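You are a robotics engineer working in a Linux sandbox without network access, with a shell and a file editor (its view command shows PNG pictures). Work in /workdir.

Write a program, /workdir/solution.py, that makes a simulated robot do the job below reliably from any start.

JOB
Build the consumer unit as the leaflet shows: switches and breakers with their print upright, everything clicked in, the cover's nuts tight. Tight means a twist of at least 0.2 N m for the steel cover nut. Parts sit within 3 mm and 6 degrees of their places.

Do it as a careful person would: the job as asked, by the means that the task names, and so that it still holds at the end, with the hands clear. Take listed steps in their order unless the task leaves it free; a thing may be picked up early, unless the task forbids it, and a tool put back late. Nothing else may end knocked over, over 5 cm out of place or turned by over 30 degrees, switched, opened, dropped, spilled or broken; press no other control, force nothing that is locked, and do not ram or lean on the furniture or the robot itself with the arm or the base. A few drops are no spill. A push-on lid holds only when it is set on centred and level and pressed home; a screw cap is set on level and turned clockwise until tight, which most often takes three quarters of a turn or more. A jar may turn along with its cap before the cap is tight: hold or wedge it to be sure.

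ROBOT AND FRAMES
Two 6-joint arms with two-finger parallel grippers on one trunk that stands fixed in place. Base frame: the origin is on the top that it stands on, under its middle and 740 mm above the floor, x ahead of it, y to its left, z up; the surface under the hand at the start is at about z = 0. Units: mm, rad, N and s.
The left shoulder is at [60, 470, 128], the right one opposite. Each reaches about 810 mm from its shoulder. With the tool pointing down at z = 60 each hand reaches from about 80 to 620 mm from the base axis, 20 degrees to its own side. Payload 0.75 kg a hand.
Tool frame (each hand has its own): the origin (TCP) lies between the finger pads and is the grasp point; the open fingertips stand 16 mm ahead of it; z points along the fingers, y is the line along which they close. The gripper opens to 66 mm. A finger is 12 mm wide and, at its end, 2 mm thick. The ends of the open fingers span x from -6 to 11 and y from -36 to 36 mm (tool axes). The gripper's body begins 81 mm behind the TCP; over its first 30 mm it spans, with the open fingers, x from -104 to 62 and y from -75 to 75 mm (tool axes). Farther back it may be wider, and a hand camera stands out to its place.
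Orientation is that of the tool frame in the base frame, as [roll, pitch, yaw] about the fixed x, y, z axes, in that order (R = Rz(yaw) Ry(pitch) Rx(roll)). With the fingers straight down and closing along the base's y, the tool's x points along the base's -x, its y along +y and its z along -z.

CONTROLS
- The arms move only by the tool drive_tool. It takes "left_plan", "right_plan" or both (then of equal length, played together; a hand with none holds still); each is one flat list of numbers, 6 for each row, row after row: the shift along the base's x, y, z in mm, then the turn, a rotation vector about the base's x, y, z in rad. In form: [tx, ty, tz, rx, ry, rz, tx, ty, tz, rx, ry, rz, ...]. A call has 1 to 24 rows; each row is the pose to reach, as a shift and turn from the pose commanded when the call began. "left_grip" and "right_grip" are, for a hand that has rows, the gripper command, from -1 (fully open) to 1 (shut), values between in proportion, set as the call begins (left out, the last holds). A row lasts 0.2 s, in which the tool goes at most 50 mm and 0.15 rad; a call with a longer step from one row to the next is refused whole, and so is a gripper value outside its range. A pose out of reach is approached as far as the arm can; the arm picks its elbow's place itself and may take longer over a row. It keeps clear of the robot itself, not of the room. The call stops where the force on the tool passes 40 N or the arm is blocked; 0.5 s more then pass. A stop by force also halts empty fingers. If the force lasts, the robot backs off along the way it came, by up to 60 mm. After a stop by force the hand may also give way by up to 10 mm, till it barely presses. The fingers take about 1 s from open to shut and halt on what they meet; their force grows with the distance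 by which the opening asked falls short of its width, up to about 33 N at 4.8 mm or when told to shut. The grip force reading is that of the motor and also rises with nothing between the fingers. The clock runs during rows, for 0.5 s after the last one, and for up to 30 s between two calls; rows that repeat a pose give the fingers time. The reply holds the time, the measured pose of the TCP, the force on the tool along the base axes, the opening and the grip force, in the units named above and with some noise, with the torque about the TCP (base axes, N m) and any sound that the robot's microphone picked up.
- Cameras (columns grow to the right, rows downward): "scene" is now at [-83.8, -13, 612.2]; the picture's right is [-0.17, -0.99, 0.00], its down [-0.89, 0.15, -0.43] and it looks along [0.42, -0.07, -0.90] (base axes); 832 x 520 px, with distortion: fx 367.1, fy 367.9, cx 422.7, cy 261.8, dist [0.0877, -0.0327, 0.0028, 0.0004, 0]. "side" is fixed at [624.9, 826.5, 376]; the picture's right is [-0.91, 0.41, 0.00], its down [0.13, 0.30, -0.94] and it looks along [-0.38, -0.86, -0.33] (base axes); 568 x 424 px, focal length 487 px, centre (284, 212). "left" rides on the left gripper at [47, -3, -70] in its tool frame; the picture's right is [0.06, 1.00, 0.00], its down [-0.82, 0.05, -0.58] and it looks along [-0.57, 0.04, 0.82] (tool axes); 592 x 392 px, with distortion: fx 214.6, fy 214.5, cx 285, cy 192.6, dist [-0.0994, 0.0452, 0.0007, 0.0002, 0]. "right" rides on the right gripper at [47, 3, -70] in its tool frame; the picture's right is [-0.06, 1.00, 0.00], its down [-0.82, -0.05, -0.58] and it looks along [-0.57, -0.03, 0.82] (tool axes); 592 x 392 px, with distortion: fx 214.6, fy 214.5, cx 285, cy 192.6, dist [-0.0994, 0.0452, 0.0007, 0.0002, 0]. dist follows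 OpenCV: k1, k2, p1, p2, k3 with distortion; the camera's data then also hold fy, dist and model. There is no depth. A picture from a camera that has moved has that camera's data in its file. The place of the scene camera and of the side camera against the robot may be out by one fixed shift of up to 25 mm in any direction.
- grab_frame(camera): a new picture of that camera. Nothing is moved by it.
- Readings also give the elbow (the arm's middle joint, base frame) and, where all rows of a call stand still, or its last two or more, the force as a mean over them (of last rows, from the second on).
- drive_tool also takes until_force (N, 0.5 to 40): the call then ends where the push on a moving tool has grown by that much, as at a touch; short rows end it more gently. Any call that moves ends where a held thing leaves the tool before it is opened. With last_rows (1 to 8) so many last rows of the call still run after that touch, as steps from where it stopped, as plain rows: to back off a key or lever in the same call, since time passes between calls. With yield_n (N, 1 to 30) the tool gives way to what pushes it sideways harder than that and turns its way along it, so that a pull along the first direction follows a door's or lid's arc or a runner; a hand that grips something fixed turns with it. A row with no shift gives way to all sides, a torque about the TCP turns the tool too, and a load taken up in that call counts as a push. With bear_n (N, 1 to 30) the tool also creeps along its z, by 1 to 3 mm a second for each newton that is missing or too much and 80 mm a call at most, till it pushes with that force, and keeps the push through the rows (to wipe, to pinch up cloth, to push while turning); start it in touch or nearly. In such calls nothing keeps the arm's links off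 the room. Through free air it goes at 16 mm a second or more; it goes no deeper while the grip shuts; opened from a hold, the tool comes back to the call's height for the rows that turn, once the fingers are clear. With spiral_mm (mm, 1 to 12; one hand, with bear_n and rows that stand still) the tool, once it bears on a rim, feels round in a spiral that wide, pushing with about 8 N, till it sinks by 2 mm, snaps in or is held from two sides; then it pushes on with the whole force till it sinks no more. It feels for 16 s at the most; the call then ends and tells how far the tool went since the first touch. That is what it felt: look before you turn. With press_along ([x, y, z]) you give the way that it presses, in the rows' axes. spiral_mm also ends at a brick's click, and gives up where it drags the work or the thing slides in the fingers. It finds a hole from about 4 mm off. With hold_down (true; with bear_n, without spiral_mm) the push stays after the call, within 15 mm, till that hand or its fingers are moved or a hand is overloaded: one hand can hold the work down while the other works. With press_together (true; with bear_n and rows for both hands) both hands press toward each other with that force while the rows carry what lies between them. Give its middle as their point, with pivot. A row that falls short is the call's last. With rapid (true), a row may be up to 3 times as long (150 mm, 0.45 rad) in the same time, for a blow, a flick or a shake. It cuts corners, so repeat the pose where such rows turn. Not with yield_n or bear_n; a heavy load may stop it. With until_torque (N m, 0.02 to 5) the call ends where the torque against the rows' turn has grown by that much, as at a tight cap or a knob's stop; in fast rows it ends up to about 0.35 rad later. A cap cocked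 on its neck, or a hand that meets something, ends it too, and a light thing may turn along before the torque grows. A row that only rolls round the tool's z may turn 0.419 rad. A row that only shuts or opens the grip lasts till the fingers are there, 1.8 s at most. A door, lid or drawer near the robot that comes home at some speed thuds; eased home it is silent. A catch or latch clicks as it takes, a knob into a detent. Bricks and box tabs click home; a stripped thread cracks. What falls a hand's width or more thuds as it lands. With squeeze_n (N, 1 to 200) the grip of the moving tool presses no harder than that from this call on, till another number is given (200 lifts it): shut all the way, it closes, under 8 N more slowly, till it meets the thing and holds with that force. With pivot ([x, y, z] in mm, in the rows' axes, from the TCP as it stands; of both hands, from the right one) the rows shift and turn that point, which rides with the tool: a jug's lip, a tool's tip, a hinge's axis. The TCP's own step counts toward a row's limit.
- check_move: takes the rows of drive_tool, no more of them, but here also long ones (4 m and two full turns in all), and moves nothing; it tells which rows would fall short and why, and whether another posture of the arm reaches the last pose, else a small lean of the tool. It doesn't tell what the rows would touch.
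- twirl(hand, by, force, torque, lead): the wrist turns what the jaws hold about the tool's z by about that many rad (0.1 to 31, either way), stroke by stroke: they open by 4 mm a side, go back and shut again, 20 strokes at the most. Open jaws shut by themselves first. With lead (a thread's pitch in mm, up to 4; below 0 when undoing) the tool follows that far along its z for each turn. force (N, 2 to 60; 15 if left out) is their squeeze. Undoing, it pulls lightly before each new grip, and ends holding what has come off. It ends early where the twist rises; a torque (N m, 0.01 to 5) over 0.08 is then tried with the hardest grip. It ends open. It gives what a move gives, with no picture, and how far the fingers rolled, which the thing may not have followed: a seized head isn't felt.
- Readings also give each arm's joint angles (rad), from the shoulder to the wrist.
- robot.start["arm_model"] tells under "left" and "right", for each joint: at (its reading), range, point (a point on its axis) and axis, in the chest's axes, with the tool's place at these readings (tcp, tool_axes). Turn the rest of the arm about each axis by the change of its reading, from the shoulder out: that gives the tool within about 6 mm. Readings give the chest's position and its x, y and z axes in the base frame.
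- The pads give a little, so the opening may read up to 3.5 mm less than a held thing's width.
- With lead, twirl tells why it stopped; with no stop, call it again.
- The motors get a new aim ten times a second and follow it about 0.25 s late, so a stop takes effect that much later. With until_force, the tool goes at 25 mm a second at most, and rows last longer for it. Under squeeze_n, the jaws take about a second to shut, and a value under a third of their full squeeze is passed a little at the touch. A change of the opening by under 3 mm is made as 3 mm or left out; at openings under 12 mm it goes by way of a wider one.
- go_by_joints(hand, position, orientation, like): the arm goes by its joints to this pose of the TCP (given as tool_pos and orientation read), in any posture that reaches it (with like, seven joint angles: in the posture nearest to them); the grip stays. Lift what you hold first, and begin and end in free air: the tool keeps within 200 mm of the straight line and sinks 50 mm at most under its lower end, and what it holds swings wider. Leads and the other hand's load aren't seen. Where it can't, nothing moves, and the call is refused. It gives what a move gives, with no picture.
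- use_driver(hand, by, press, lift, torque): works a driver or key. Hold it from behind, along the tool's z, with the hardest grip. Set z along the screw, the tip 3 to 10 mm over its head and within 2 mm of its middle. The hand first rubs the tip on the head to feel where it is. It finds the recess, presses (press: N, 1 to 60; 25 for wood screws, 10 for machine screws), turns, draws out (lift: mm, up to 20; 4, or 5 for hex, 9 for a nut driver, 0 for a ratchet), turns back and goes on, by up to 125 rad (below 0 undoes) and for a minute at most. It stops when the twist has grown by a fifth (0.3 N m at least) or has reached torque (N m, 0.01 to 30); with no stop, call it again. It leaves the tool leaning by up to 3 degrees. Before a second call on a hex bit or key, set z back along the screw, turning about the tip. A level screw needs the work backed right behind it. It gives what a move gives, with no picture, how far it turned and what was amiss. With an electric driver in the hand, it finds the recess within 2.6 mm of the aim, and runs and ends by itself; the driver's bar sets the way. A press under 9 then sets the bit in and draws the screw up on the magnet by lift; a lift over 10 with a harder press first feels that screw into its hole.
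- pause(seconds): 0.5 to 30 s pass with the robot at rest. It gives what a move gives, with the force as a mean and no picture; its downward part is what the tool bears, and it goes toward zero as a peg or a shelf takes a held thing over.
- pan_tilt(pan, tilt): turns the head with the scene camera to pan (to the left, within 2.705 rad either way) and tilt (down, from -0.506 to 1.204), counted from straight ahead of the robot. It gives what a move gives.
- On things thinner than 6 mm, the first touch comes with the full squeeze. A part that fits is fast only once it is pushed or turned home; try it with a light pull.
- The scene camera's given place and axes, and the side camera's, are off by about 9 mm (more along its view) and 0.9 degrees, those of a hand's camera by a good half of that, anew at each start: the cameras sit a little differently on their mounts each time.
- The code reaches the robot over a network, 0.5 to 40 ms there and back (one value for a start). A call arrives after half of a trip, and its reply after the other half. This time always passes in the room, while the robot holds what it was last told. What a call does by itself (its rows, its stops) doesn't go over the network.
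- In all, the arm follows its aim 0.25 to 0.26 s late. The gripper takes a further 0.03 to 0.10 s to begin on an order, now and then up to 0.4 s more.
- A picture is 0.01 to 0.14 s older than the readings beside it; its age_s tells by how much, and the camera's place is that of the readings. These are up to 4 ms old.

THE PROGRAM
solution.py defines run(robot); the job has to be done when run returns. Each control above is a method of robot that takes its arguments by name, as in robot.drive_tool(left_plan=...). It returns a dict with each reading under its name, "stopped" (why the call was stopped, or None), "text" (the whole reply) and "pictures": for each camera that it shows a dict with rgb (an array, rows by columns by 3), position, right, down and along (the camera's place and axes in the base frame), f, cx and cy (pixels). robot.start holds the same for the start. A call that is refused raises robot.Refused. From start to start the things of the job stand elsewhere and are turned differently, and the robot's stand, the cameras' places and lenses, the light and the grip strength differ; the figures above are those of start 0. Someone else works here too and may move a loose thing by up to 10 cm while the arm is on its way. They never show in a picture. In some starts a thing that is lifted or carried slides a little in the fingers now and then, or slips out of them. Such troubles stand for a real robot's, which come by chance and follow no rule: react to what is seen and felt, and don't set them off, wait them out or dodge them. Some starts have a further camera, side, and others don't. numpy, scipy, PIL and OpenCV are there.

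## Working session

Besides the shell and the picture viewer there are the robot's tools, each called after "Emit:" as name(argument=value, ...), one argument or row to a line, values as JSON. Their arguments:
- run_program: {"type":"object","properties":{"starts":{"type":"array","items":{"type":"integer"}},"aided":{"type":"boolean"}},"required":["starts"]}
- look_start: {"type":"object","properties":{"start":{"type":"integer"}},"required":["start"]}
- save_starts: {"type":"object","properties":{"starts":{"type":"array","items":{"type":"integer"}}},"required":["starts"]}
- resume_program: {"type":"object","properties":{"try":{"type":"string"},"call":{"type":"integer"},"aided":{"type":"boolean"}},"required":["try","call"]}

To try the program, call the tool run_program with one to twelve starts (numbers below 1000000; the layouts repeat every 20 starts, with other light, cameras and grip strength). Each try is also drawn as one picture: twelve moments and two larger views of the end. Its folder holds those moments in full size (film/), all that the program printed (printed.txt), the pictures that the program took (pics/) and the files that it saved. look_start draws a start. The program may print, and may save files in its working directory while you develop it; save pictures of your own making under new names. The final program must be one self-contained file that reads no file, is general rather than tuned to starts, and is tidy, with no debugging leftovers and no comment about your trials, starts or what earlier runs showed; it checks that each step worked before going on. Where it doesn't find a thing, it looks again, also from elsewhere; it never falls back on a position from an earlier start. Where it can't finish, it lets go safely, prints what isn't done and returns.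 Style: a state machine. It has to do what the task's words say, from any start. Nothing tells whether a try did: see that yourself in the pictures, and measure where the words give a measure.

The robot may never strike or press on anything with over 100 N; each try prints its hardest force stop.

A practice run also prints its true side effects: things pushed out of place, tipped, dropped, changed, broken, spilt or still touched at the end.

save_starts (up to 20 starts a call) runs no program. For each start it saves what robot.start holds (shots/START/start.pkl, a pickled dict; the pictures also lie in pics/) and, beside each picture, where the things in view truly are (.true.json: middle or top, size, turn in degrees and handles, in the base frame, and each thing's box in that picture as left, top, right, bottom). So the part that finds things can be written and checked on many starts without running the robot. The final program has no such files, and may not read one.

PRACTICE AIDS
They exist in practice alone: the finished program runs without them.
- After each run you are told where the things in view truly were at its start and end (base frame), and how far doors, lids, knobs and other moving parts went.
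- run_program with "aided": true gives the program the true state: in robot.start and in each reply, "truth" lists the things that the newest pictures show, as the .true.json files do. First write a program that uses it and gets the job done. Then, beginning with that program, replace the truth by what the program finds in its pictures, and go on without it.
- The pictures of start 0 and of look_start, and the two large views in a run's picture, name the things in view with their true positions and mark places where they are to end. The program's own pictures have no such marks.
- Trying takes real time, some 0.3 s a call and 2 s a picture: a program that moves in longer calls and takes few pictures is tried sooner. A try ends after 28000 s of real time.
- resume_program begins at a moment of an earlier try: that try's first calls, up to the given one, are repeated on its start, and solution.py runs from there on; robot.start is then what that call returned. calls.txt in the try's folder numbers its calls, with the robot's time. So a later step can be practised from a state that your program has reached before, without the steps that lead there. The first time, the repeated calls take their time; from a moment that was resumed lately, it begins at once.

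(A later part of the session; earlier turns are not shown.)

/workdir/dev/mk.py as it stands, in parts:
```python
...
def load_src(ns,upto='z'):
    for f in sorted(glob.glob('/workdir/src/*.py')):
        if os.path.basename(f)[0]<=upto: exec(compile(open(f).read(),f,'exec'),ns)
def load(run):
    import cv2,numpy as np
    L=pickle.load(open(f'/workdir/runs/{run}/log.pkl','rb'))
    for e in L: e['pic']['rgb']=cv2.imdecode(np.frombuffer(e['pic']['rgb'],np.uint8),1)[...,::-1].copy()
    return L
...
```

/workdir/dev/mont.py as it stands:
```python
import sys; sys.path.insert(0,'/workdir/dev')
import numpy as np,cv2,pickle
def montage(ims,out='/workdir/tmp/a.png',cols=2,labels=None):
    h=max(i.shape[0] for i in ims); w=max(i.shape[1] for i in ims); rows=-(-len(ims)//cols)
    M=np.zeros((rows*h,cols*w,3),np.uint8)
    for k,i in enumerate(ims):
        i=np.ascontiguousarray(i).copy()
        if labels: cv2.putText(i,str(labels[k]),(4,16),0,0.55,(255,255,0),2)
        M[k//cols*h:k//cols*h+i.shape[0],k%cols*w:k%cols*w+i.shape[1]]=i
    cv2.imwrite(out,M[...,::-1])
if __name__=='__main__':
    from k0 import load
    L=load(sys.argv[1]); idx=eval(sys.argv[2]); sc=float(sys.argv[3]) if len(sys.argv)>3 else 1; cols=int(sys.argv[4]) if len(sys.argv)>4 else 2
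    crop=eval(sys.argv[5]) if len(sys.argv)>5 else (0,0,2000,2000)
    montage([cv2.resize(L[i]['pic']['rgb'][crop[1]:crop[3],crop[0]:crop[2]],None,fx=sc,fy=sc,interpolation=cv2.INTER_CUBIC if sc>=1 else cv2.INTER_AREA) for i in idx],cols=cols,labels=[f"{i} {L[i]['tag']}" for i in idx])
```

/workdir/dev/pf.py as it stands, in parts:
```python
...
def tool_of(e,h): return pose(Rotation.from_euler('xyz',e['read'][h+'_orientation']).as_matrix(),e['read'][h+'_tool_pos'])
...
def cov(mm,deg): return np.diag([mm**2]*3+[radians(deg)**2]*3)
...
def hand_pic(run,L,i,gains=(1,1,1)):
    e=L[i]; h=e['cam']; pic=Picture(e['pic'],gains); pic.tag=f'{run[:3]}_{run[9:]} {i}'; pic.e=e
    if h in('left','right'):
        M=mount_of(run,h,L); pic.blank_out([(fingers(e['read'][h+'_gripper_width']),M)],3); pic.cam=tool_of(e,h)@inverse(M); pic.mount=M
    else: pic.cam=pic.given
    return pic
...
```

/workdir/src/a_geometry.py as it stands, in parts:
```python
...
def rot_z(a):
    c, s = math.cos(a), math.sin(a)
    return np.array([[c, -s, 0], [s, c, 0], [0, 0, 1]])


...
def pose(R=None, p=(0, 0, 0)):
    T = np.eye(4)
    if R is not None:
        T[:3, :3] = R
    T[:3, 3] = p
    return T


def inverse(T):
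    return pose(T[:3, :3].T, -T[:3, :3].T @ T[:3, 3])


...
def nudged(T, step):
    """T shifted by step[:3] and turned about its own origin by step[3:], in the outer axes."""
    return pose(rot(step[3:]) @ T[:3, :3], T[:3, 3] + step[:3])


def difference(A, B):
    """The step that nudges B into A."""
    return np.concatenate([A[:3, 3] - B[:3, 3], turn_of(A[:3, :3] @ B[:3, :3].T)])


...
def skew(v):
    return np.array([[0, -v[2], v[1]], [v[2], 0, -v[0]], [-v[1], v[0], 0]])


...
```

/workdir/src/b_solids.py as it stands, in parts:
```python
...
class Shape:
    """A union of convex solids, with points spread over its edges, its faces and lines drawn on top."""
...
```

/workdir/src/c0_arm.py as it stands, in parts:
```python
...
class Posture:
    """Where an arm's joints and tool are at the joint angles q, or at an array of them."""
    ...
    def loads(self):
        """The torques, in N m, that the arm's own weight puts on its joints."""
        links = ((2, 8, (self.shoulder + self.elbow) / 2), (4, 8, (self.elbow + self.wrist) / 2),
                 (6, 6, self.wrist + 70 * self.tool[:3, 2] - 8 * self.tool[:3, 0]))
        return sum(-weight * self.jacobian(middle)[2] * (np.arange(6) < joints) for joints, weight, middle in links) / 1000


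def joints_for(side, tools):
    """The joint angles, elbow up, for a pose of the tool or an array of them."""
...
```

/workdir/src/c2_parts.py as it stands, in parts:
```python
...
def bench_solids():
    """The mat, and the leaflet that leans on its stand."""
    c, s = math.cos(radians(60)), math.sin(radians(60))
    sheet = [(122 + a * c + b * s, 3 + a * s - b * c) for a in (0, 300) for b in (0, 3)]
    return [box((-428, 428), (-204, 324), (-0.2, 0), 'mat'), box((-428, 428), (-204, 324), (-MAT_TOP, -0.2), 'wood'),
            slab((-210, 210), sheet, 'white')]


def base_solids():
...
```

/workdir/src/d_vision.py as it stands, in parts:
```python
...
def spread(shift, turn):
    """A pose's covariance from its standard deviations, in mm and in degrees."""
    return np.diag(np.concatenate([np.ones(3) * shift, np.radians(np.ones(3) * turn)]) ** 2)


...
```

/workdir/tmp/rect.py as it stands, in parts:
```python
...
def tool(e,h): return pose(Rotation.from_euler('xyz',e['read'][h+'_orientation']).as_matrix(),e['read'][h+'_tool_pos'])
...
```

View /workdir/tmp/a.png

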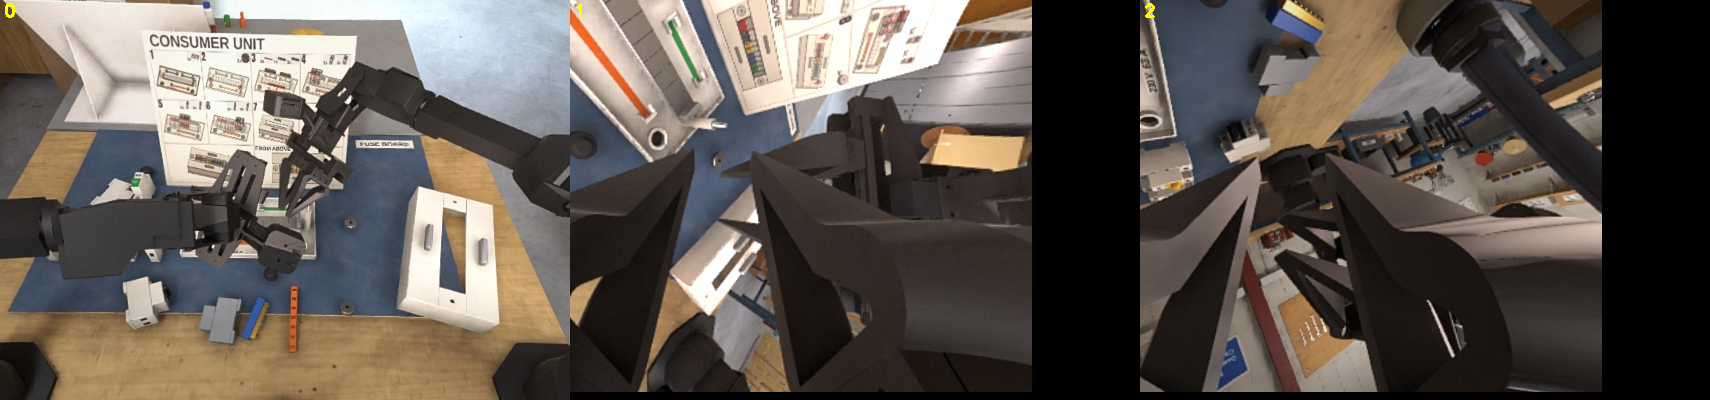

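```bash
cd /workdir; export OMP_NUM_THREADS=1 OPENBLAS_NUM_THREADS=1
cat > tmp/lag.py <<'EOF'
import sys,pickle; sys.path.insert(0,'/workdir/dev')
import mk; mk.load_src(globals(),'c')
np.set_printoptions(precision=1,suppress=True,linewidth=170)
KP=np.array([43,265,227,78,37,10.4])
for n in (14,5,6,9):
    R=pickle.load(open(f'runs/009_start{n}/rec.pkl','rb'))
    for h in ('left','right'):
        r=[x for x in R if x['h']==h]; q=np.array([x['q'] for x in r]); c=np.array([x['cmd'] for x in r]); lag=(c-q)*1000; dq=np.diff(q,axis=0,prepend=q[:1])*1000
        G=np.array([Posture(h,x).loads() for x in q]); out=[]
        for j in range(6):
            k=np.abs(dq[:,j])>5; s=np.sign(dq[k,j]); g=G[k,j]
            A=np.column_stack([s*0+1,s]+([g,s*np.abs(g)] if j in(1,2,4) else [])); x=np.linalg.lstsq(A,lag[k,j],rcond=None)[0]
            out.append(f'{x} sd {np.std(lag[k,j]-A@x):.1f}')
        print(n,h,' | '.join(out))
R=pickle.load(open(f'runs/009_start14/rec.pkl','rb')); r=[x for x in R if x['h']=='left']
for a,b in zip(r[17:54],r[18:55]): print('dcmd',(b['cmd']-a['cmd'])*1000,'dq',(b['q']-a['q'])*1000,'lag',(b['cmd']-b['q'])*1000,b['hold'])
EOF
python3 tmp/lag.py
```

```text
14 left [-0.2  5.4] sd 2.8 | [-1.2  2.8 -2.9  1.5] sd 2.3 | [17.6 -0.3 -9.3  2.9] sd 2.9 | [-0.3  2.6] sd 3.3 | [ 0.3  2.4 -9.5  0.3] sd 2.7 | [0.  5.5] sd 3.6
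14 right [-0.1  5.9] sd 2.5 | [-3.2  2.6 -2.6  1.6] sd 2.4 | [-4.4  2.2 -2.   2. ] sd 3.1 | [0.1 3.1] sd 3.5 | [  0.2   2.5 -21.5   6.6] sd 3.2 | [-0.6  6.4] sd 3.3
5 left [0.3 3.6] sd 2.8 | [-2.3  2.7 -2.8  1.9] sd 2.7 | [ 21.6  19.  -10.6  -2.5] sd 5.0 | [0.1 7.7] sd 5.0 | [  0.8   2.9 -10.3  11.6] sd 3.5 | [-0.9  6.3] sd 3.6
5 right [-0.3  3.9] sd 1.9 | [-1.8  3.8 -2.9  1.8] sd 2.2 | [ 6.6 26.8 -5.3 -5.5] sd 4.3 | [1.2 6.4] sd 4.3 | [-0.1  4.1  7.1  2.5] sd 3.0 | [0.5 7.3] sd 3.0
6 left [1.4 2.8] sd 3.2 | [-1.2  4.2 -3.1  1.4] sd 3.2 | [ -60.4 -102.8   16.    36. ] sd 6.8 | [-0.3  5.3] sd 4.3 | [ 1.4 -0.7 -6.8 44.8] sd 3.6 | [0.9 8. ] sd 3.9
6 right [-0.9  3.3] sd 3.9 | [-6.4  4.1 -2.   1.3] sd 8.1 | [ 226.1 -287.7  -79.2   99.4] sd 9.4 | [0.8 5.7] sd 3.8 | [ 1.9  0.  -6.6 48.4] sd 5.9 | [-0.9  8.1] sd 4.0
9 left [0.4 4.3] sd 2.0 | [-0.8  7.  -3.   1.1] sd 3.1 | [-69.9 105.4  19.6 -31.2] sd 5.3 | [-1.   6.8] sd 3.8 | [  0.5   5.1 -33.5 -29.1] sd 4.0 | [0.  8.2] sd 2.7
9 right [-0.   4.1] sd 2.9 | [-3.4  5.1 -2.5  1.4] sd 3.0 | [-31.9   8.    7.    0.9] sd 4.3 | [0.  5.3] sd 4.4 | [  0.9   4.4 -29.7 -13.7] sd 2.8 | [0.3 7.3] sd 4.4
dcmd [ -621.6    90.8  -121.9   109.    640.1 -4907.7] dq [ -613.7    74.5  -112.1   101.9   628.4 -4902.4] lag [ -3.1  -6.7 -14.7   2.7   6.5  -4.5] 0
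dcmd [0. 0. 0. 0. 0. 0.] dq [ 0.2  0.1 -0.5  0.1  0.4  0.2] lag [ -3.3  -6.8 -14.2   2.6   6.1  -4.8] 0
dcmd [  0.    2.3  13.1  -0.1 -15.4  -0.3] dq [ -0.2   1.5   0.3   1.  -11.    0.5] lag [-3.1 -6.  -1.4  1.5  1.7 -5.6] 0
dcmd [  0.    2.5  12.4  -0.1 -14.8  -0.3] dq [ -0.4   2.3   9.1  -0.3 -12.1  -2.5] lag [-2.7 -5.8  1.9  1.8 -1.  -3.4] 0
dcmd [  0.    3.   13.3  -0.1 -16.3  -0.3] dq [  0.8   2.3  15.1   0.2 -17.4   0.5] lag [-3.6 -5.2  0.2  1.5  0.1 -4.2] 0
dcmd [  0.    4.3  17.3  -0.1 -21.6  -0.4] dq [ -0.7   2.5  19.    0.4 -21.5   0.9] lag [-2.9 -3.4 -1.5  1.   0.  -5.6] 0
dcmd [  21.5   66.7 -106.8   18.5    9.6   22.4] dq [ 14.3  66.7 -87.8  15.7   3.4  13.1] lag [  4.3  -3.4 -20.5   3.7   6.2   3.7] 2
dcmd [  9.5   2.7 -17.7 -29.4   1.5  21. ] dq [  8.9   4.7 -21.6 -22.9   4.9  22.5] lag [  4.9  -5.4 -16.6  -2.8   2.9   2.2] 0
dcmd [  7.  -15.2   5.5  34.   -5.5  44.6] dq [ 4.8  1.8 -2.5 25.9 -4.5 38.7] lag [  7.1 -22.4  -8.6   5.2   1.9   8.1] 0
dcmd [ 32.3  31.5 -42.2 -12.9  43.6  46.8] dq [ 35.4  13.4 -34.9  -9.5  39.9  52.4] lag [  4.1  -4.2 -15.9   1.9   5.6   2.5] 2
dcmd [  0.    3.9  21.7  -0.1 -25.6  -0.8] dq [ -0.3   3.1  10.1   0.3 -19.8  -0.7] lag [ 4.4 -3.5 -4.3  1.5 -0.2  2.4] 2
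dcmd [  0.    2.4  11.2  -0.1 -13.6  -0.4] dq [ -0.2   2.   11.    0.7 -13.9   0.5] lag [ 4.7 -3.1 -4.1  0.7  0.1  1.6] 0
dcmd [  0.    3.5  14.9  -0.1 -18.4  -0.6] dq [  1.8   3.8  13.7  -1.4 -16.4   1.3] lag [ 2.9 -3.4 -2.9  1.9 -1.8 -0.3] 0
dcmd [  0.    4.7  17.7  -0.1 -22.5  -0.7] dq [ -0.3   7.8  15.2  -0.2 -23.   -0.9] lag [ 3.2 -6.5 -0.4  2.  -1.3 -0. ] 2
dcmd [  6.8   0.4 -16.7 -16.5  21.5   4.7] dq [  3.6   0.9  -1.6 -13.8  14.2   1.2] lag [  6.4  -7.  -15.5  -0.7   6.1   3.6] 0
dcmd [  5.7   5.1 -59.5 -14.8  68.2 -32.9] dq [  6.    2.8 -57.3 -15.   68.2 -24.3] lag [  6.1  -4.8 -17.6  -0.4   6.1  -5. ] 0
dcmd [-6.5 -7.4 -9.1 -2.6  5.2 -1.3] dq [  0.3   1.5 -16.1  -1.1  12.2  -7.4] lag [ -0.7 -13.7 -10.6  -1.9  -0.8   1.1] 0
dcmd [ 26.5  14.4 -77.5  -1.6  45.   -8.5] dq [ 18.4   7.  -74.2   0.   45.3  -6.1] lag [  7.3  -6.3 -13.8  -3.5  -1.1  -1.2] 0
dcmd [ 277.4 -645.2  644.2   94.1 -715.4 4178. ] dq [ 277.4 -637.8  631.8   93.7 -710.6 4169.5] lag [  7.4 -13.8  -1.4  -3.2  -5.9   7.2] 0
dcmd [0. 0. 0. 0. 0. 0.] dq [-0.6 -0.5  0.5 -0.2 -0.9 -0.5] lag [  8.  -13.3  -1.9  -2.9  -4.9   7.7] 0
dcmd [  0.    0.9  11.3   0.5 -12.1  -1.2] dq [  0.9   0.6   9.3  -1.2 -11.9   1.5] lag [  7.1 -13.    0.   -1.2  -5.2   5. ] 0
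dcmd [  0.    2.1  21.7   1.1 -23.7  -2.4] dq [  1.4  -0.1  20.6  -1.  -22.4   1. ] lag [  5.7 -10.8   1.2   0.9  -6.5   1.6] 0
dcmd [  0.    1.9  15.4   0.8 -17.2  -1.8] dq [ -0.8  -1.9  19.2   1.8 -19.9  -1.4] lag [ 6.5 -7.  -2.7 -0.1 -3.8  1.2] 0
dcmd [  0.    2.   14.1   0.8 -16.1  -1.7] dq [  4.4   0.1  12.6  -0.4 -13.6   0.5] lag [ 2.1 -5.  -1.2  1.2 -6.2 -0.9] 0
dcmd [ 11.5  -7.2  -5.7 -18.6  -8.5  -5.6] dq [ 12.2   0.8   2.  -19.6  -8.8  -1.8] lag [  1.5 -13.1  -8.8   2.1  -5.9  -4.8] 2
dcmd [-15.   27.6 -40.6  21.7  59.4 -11.3] dq [ -7.1  14.2 -29.4  24.5  48.9  -7.7] lag [ -6.4   0.3 -20.1  -0.6   4.5  -8.4] 0
dcmd [ 95.9  40.3 -51.1 -45.   50.7 129.9] dq [ 83.4  41.9 -50.4 -42.1  51.  116.5] lag [  6.1  -1.3 -20.8  -3.6   4.2   5.1] 0
dcmd [ -7.7   1.7 -24.7  19.5  33.1 -49.3] dq [  0.1   3.3 -24.   19.8  33.3 -45.4] lag [ -1.6  -2.8 -21.4  -3.9   4.    1.2] 0
dcmd [  0.    1.8  19.3   0.6 -21.   -1.6] dq [  0.6   0.6  -0.4   0.1 -12.7   1. ] lag [-2.3 -1.7 -1.7 -3.4 -4.4 -1.3] 0
dcmd [  0.    1.2  10.5   0.4 -11.6  -0.9] dq [-0.9  0.8 10.5  1.7 -9.4 -2.3] lag [-1.4 -1.3 -1.7 -4.7 -6.6  0.1] 0
dcmd [  0.    1.8  14.    0.5 -15.8  -1.2] dq [  0.6  -1.   16.5  -0.3 -15.7   1.5] lag [-1.9  1.5 -4.2 -3.9 -6.7 -2.6] 0
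dcmd [  0.    2.3  15.5   0.6 -17.7  -1.4] dq [ -0.8   4.6  13.2   0.9 -17.7  -2.4] lag [-1.1 -0.9 -1.9 -4.2 -6.8 -1.7] 0
dcmd [ 16.4 -26.4   0.3 -33.5  16.5  53. ] dq [ 11.1 -16.4   3.6 -34.2   7.7  46.8] lag [  4.2 -10.9  -5.2  -3.5   2.1   4.5] 0
dcmd [  8.1 -24.8  43.3 -17.9 -44.4  38. ] dq [  4.4 -23.6  38.4 -17.1 -33.1  36.9] lag [  8.  -12.   -0.3  -4.3  -9.2   5.6] 0
dcmd [ -5.9 -21.6  18.9  -4.2   9.5 -10.4] dq [  1.4 -24.8  23.5 -10.3   1.8  -0.1] lag [ 0.7 -8.8 -5.   1.8 -1.5 -4.7] 2
dcmd [-26.7  -4.6 -29.5  14.5  57.7 -11. ] dq [-16.9  -7.8 -12.8  12.1  55.3  -9.1] lag [ -9.1  -5.7 -21.7   4.3   0.9  -6.6] 0
dcmd [   52.    231.   -167.1   253.3   177.7 -1355.9] dq [   35.8   227.6  -169.5   254.2   176.6 -1354.1] lag [  7.1  -2.3 -19.3   3.4   2.   -8.4] 0
```

```bash
cd /workdir; export OMP_NUM_THREADS=1 OPENBLAS_NUM_THREADS=1
cat > tmp/cal.py <<'EOF'
import sys,pickle,time; sys.path.insert(0,'/workdir/dev')
import mk; mk.load_src(globals())
exec(open('/workdir/dev/pf.py').read())
SB=Shape(base_solids(),lines=[((x,-16,23.9),(x,16,23.9)) for x in range(-81,82,18)]); BENCH=Shape(bench_solids(),2)
out={}
for n in (5,6,9):
    run=f'009_start{n}'; L=mk.load(run); R=pickle.load(open(f'runs/{run}/rec.pkl','rb')); b=[t for t in L[0]['truth'] if 'base' in t['name']][0]
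    B=pose(rot_z(radians(b['yaw'])),(*b['centre'][:2],9))
    for i in range(1,len(L)):
        pic=hand_pic(run,L,i); h=L[i]['cam']; g=inverse(pic.cam)@B; A=np.eye(6); A[:3,3:]=-skew(g[:3,3]-pic.mount[:3,3])
        f=Fit(pic,SB,g,A@cov(7,3)@A.T); T=tool_of(L[i],h); q=joints_for(h,T)
        r=min([x for x in R if x['h']==h],key=lambda x:norm(x['q']-q))
        out.setdefault((n,h),[]).append(dict(q=q,dq=r['cmd']-r['q0'],pose=f.pose,info=f.information,match=f.match,mount=pic.mount,B=B))
    for h in('left','right'): print(n,h,[int(x['match']*100) for x in out[n,h]])
pickle.dump(out,open('tmp/cal.pkl','wb'))
EOF
time timeout 500 python3 tmp/cal.py | sed 's/np.float64//g'
```

```text
009_start5 left [((0.98), [45.9, -1.8, -69.6]), ((0.96), [45.8, -1.8, -69.6]), ((0.96), [45.7, -2.0, -69.7])]
009_start5 right [((0.97), [49.1, -0.2, -68.2]), ((0.96), [49.0, 0.0, -68.3]), ((0.95), [49.1, -0.0, -68.4])]
5 left [87, 93, 87, 95, 87, 90, 85, 89, 86, 90, 85, 92, 94, 95, 89, 91, 86, 93, 91, 86, 91, 92, 89, 88, 90, 81, 92, 91]
5 right [93, 91, 93, 90, 92, 92, 91, 94, 94, 92, 92, 88, 89, 88, 86, 90, 87, 88, 87, 92, 91, 91, 91, 78, 82, 88, 91, 87]
009_start6 left [((0.98), [48.0, -1.9, -73.0]), ((0.96), [48.0, -2.0, -73.1]), ((0.96), [48.0, -1.8, -73.1])]
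009_start6 right [((0.96), [42.6, 6.0, -65.9]), ((0.94), [42.6, 6.1, -65.9]), ((0.93), [42.6, 6.1, -65.9])]
6 left [86, 90, 83, 91, 93, 90, 89, 92, 91, 92, 92, 93, 91, 92, 91, 91, 93, 92, 90, 88, 91, 91, 90, 87, 92, 93, 93, 91]
6 right [92, 90, 90, 87, 89, 92, 91, 90, 89, 90, 91, 92, 93, 92, 82, 91, 86, 89, 86, 89, 90, 91, 92, 88, 91, 90, 89, 90]
009_start9 left [((0.97), [40.5, -4.1, -68.4]), ((0.96), [40.5, -4.1, -68.4]), ((0.95), [40.5, -4.2, -68.4])]
009_start9 right [((0.98), [44.1, 3.3, -68.2]), ((0.96), [44.1, 3.2, -68.1]), ((0.95), [44.1, 3.3, -68.0])]
9 left [90, 85, 91, 91, 94, 94, 85, 91, 91, 93, 95, 92, 89, 93, 92, 90, 94, 93, 93, 89, 92, 94, 87, 92, 87, 91, 91, 93]
9 right [92, 88, 91, 93, 85, 91, 93, 93, 90, 90, 86, 90, 86, 92, 90, 91, 87, 89, 92, 92, 92, 90, 87, 88, 92, 95, 95, 89]
real	0m57.085s
user	0m56.664s
sys	0m0.285s
```

```bash
cd /workdir; export OMP_NUM_THREADS=1 OPENBLAS_NUM_THREADS=1; cat > tmp/cal2.py <<'EOF'
import sys,pickle,time; sys.path.insert(0,'/workdir/dev')
import mk; mk.load_src(globals())
from scipy.optimize import least_squares
np.set_printoptions(precision=1,suppress=True,linewidth=170)
D=pickle.load(open('tmp/cal.pkl','rb'))
def feats(x,h,kinds):
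    G=Posture(h,x['q']).loads(); F=[np.eye(6)]; E=np.eye(6)
    if 'g' in kinds: F.append((E*G)[:,[1,2,3,4]])
    if 's' in kinds: F.append((E*np.tanh(G/.03))[:,[3,4]])
    if 'd' in kinds: F.append(E*np.sign(x['dq']))
    if 'q' in kinds: F.append(E*x['q'])
    if 'c' in kinds: F+= [E*np.sin(x['q']),E*np.cos(x['q'])]
    return np.hstack(F)
for kinds in ('','g','gs','gd','gq','gc','gm','gsdm','gsdmc'):
    print('==',kinds)
    for (n,h),X in D.items():
        Fs=[feats(x,h,kinds) for x in X]; m=Fs[0].shape[1]
        def errs(p):
            B=nudged(X[0]['B'],np.r_[p[0],p[1],0,0,0,p[2]/1000]); out=[]
            for x,F in zip(X,Fs):
                T=Posture(h,x['q']+F@p[15:]/1000).tool@pose(rot(p[6:9]/1000),p[3:6])
                if 'm' in kinds: T=pose(None,SHOULDERS[h])@pose(rot(p[12:15]/1000),p[9:12])@pose(None,-SHOULDERS[h])@T
                M=B@inverse(x['pose'])@x['mount']; out.append((difference(M@pose(None,TIP),T@pose(None,TIP)),difference(x['pose'],x['mount']@inverse(T)@B)))
            return out
        Ws=[]
        for x in X:
            A=np.eye(6); A[:3,3:]=-skew(x['pose'][:3,3]-x['mount'][:3,3]); Ws.append(np.linalg.cholesky(np.linalg.inv(4*np.linalg.inv(x['info'])+A@spread(.4,.12)@A.T)).T)
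        def res(p): return np.r_[np.concatenate([W@e[1] for W,e in zip(Ws,errs(p))]),p[:3]/(1,1,10),p[3:6]/2,p[6:9]/10,p[9:12]/3,p[12:15]/8,p[15:21]/40,p[21:]/15]
        s=least_squares(res,np.zeros(15+m),loss='soft_l1',max_nfev=8); E=np.array([e[0] for e in errs(s.x)])
        print(n,h,'rms',np.sqrt((E[:,:3]**2).mean(0)),(np.sqrt((E[:,3:]**2).mean(0))*1000),*(('tool',s.x[3:9],'off',s.x[15:21],s.x[21:],*(('m',s.x[9:15]) if 'm' in kinds else ())) if kinds in('g','gsdm') else ()))
EOF
time timeout 550 python3 tmp/cal2.py
```

```text
== 
5 left rms [1.  1.2 2.2] [6.1 7.1 4.8]
5 right rms [1.2 1.3 1.2] [8.2 5.8 3.8]
6 left rms [1.3 2.1 1.6] [6.4 8.6 7.5]
6 right rms [2.1 1.8 1.7] [ 7.3 16.5  8. ]
9 left rms [1.6 1.1 1.5] [7.9 8.2 5.3]
9 right rms [1.2 1.1 1.3] [6.6 6.5 3.7]
== g
5 left rms [1.  1.2 2.2] [5.4 5.9 4.5] tool [ 1.6 -0.2  0.6  2.8 -4.6 -2.4] off [ -6.9   4.2 -15.3  19.2   7.6 -16.7] [-0.   1.3 20.8  8.7]
5 right rms [1.2 1.5 1. ] [8.  5.5 3.6] tool [ 0.4  1.2 -0.3 -2.  -0.4  7.6] off [-24.1   1.9  -2.3  35.9   0.7  11.1] [-0.6 -0.1 16.4 11. ]
6 left rms [1.2 2.  1.6] [5.6 7.9 7.4] tool [ 1.2  0.1 -0.7 -0.7 -6.2  3.1] off [-15.   -0.5  -7.2  16.9 -18.1   6. ] [-0.1  2.4  9.1  8.3]
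6 right rms [2.  1.7 1.8] [ 6.7 14.9  8.1] tool [-0.5  1.2  0.5  1.2 -0.1  6.8] off [ 12.   -0.5  -9.1 -41.2  14.2  14.2] [ 0.1  4.1 12.6 28.6]
9 left rms [1.3 1.  1.6] [5.9 6.6 4.2] tool [ 0.9  0.3  0.5  0.  -3.5 -4. ] off [ -3.3   6.5   4.   30.4  15.1 -43.2] [-0.5 -1.1  0.8 11.6]
9 right rms [1.1 1.1 1.2] [6.5 7.  3.7] tool [ 1.4  0.4  1.   8.5  0.8 16. ] off [  4.9   2.    0.7 -51.1   3.   16.4] [ 0.7 -2.   3.  -0.3]
== gs
5 left rms [1.  1.2 2.2] [5.3 6.  4.5]
5 right rms [1.5 1.1 1.2] [6.1 7.8 3.6]
6 left rms [1.2 2.  1.6] [5.5 7.7 7.5]
6 right rms [1.9 2.2 2. ] [ 8.8 10.6  9. ]
9 left rms [1.2 1.  1.6] [6.6 6.9 4.3]
9 right rms [1.2 1.5 1.4] [5.9 7.1 3.9]
== gd
5 left rms [1.  1.  2.2] [4.8 5.4 3.5]
5 right rms [1.4 0.9 1.4] [7.  8.4 3.7]
6 left rms [1.2 1.6 1.6] [4.5 7.  4.6]
6 right rms [1.7 1.2 1.9] [ 7.3 13.2  5.5]
9 left rms [1.2 1.1 1.7] [6.3 6.5 4.5]
9 right rms [1.3 1.6 1.3] [6.3 7.1 3.8]
== gq
5 left rms [1.  1.2 2.2] [5.  5.8 4.5]
5 right rms [1.6 1.1 1.3] [6.1 7.5 4. ]
6 left rms [1.2 1.7 1.6] [4.8 7.5 6.3]
6 right rms [1.9 2.1 2.1] [ 7.7 13.8  7.4]
9 left rms [2.1 1.3 1.6] [6.4 8.2 3.7]
9 right rms [1.2 1.4 1.3] [5.7 6.1 4. ]
== gc
5 left rms [1.  1.1 2.2] [4.9 5.8 4.5]
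5 right rms [0.9 1.1 1. ] [5.5 6.6 3.9]
6 left rms [1.2 1.8 1.7] [4.9 7.6 6.4]
6 right rms [2.1 2.1 2.3] [ 7.8 12.4  7.1]
9 left rms [1.5 1.6 1.8] [4.1 7.7 4.1]
9 right rms [1.7 2.7 1.5] [ 8.5 10.8  7.9]
== gm
5 left rms [1.1 1.1 2.2] [5.2 6.  4.5]
5 right rms [1.4 1.3 1. ] [7.  7.5 4.6]
6 left rms [1.2 1.8 1.6] [5.  7.6 7.2]
6 right rms [2.  2.3 1.3] [ 7.2 10.2  8.2]
9 left rms [0.8 1.  1.2] [4.9 5.9 3.8]
9 right rms [1.5 1.5 1.4] [6.6 9.9 5.4]
== gsdm
5 left rms [1.  1.  2.2] [4.6 5.4 3.5] tool [ 1.6 -0.1 -0.3  2.6 -3.2 -1. ] off [ -6.7   4.5   3.6  19.3   5.7 -17.5] [-0.5 -4.7  9.2 -3.3  0.1  1.3 -1.1 -0.1 -0.9 -2.1 -1.5 -2.7] m [-0.2  0.3 -0.9  0.6  3.  -0.3]
5 right rms [1.8 1.5 1.4] [10.7 10.1  4.3] tool [ 1.9  0.1  0.5  1.3 -2.6 11. ] off [-4.7  0.1 -0.1 47.2 -0.  11.4] [-0.7 -0.3 -0.7 -0.2  0.9  1.3 -1.1 -1.5 -1.3 -2.5 -1.1 -4.4] m [ 0.1 -3.6 -1.1  7.5  7.  -4.3]
6 left rms [1.2 1.5 1.7] [4.5 6.8 4.6] tool [ 1.   0.1 -0.6 -0.9 -6.5  2.4] off [ -4.7  -2.   -6.2  17.  -19.1   6. ] [-0.3  2.2  8.   2.5 -0.7  0.7 -0.3 -0.2 -0.7 -2.  -1.  -5.8] m [-4.7 -0.1 -0.8  0.5  2.2 -1.4]
6 right rms [1.9 1.5 2. ] [ 6.7 12.4  6.9] tool [ 0.9 -0.  -1.   1.3 -0.8  7. ] off [  7.    0.8  -0.6 -49.3   5.4   7.4] [-0.2 -0.4  1.   0.8 -3.4  2.1 -2.2  1.5 -3.9 -3.2 -0.6 -8.9] m [-0.8  1.6 -2.2 -9.6 -8.8  6.4]
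9 left rms [0.8 1.3 1.4] [5.3 8.  4.3] tool [  1.   -0.1   1.6  -1.1  -1.6 -25.1] off [ -3.1   1.    0.2  33.    7.8 -25.8] [ 0.7  0.8  1.6 -1.   0.1  2.7  0.8 -0.6 -1.2  0.9  0.4 -0.5] m [ 0.3 -2.3  4.5  6.5 -6.  -3.1]
9 right rms [1.6 1.8 1.7] [ 6.7 10.9  5.5] tool [ 0.9  0.4  1.1  6.  -1.7 18.3] off [  2.8   0.7   1.  -51.7   3.4  18.8] [-0.6 -1.3  1.9  0.6  1.5 -1.4  0.1  1.9  1.5  0.1 -0.7  0.5] m [ -3.5   4.7  -1.3 -10.3  -6.9   2.7]
== gsdmc
5 left rms [1.  1.  2.2] [4.3 5.5 3.7]
5 right rms [1.5 1.1 1.1] [5.9 7.4 5.1]
6 left rms [1.  1.5 1.7] [4.2 6.5 4.1]
6 right rms [1.1 1.1 1.4] [4.6 6.9 5.2]
9 left rms [0.9 1.2 1.3] [4.5 7.2 4.5]
9 right rms [1.  0.9 1.3] [5.6 5.7 3.3]
real	1m9.350s
user	1m9.129s
sys	0m0.104s
```

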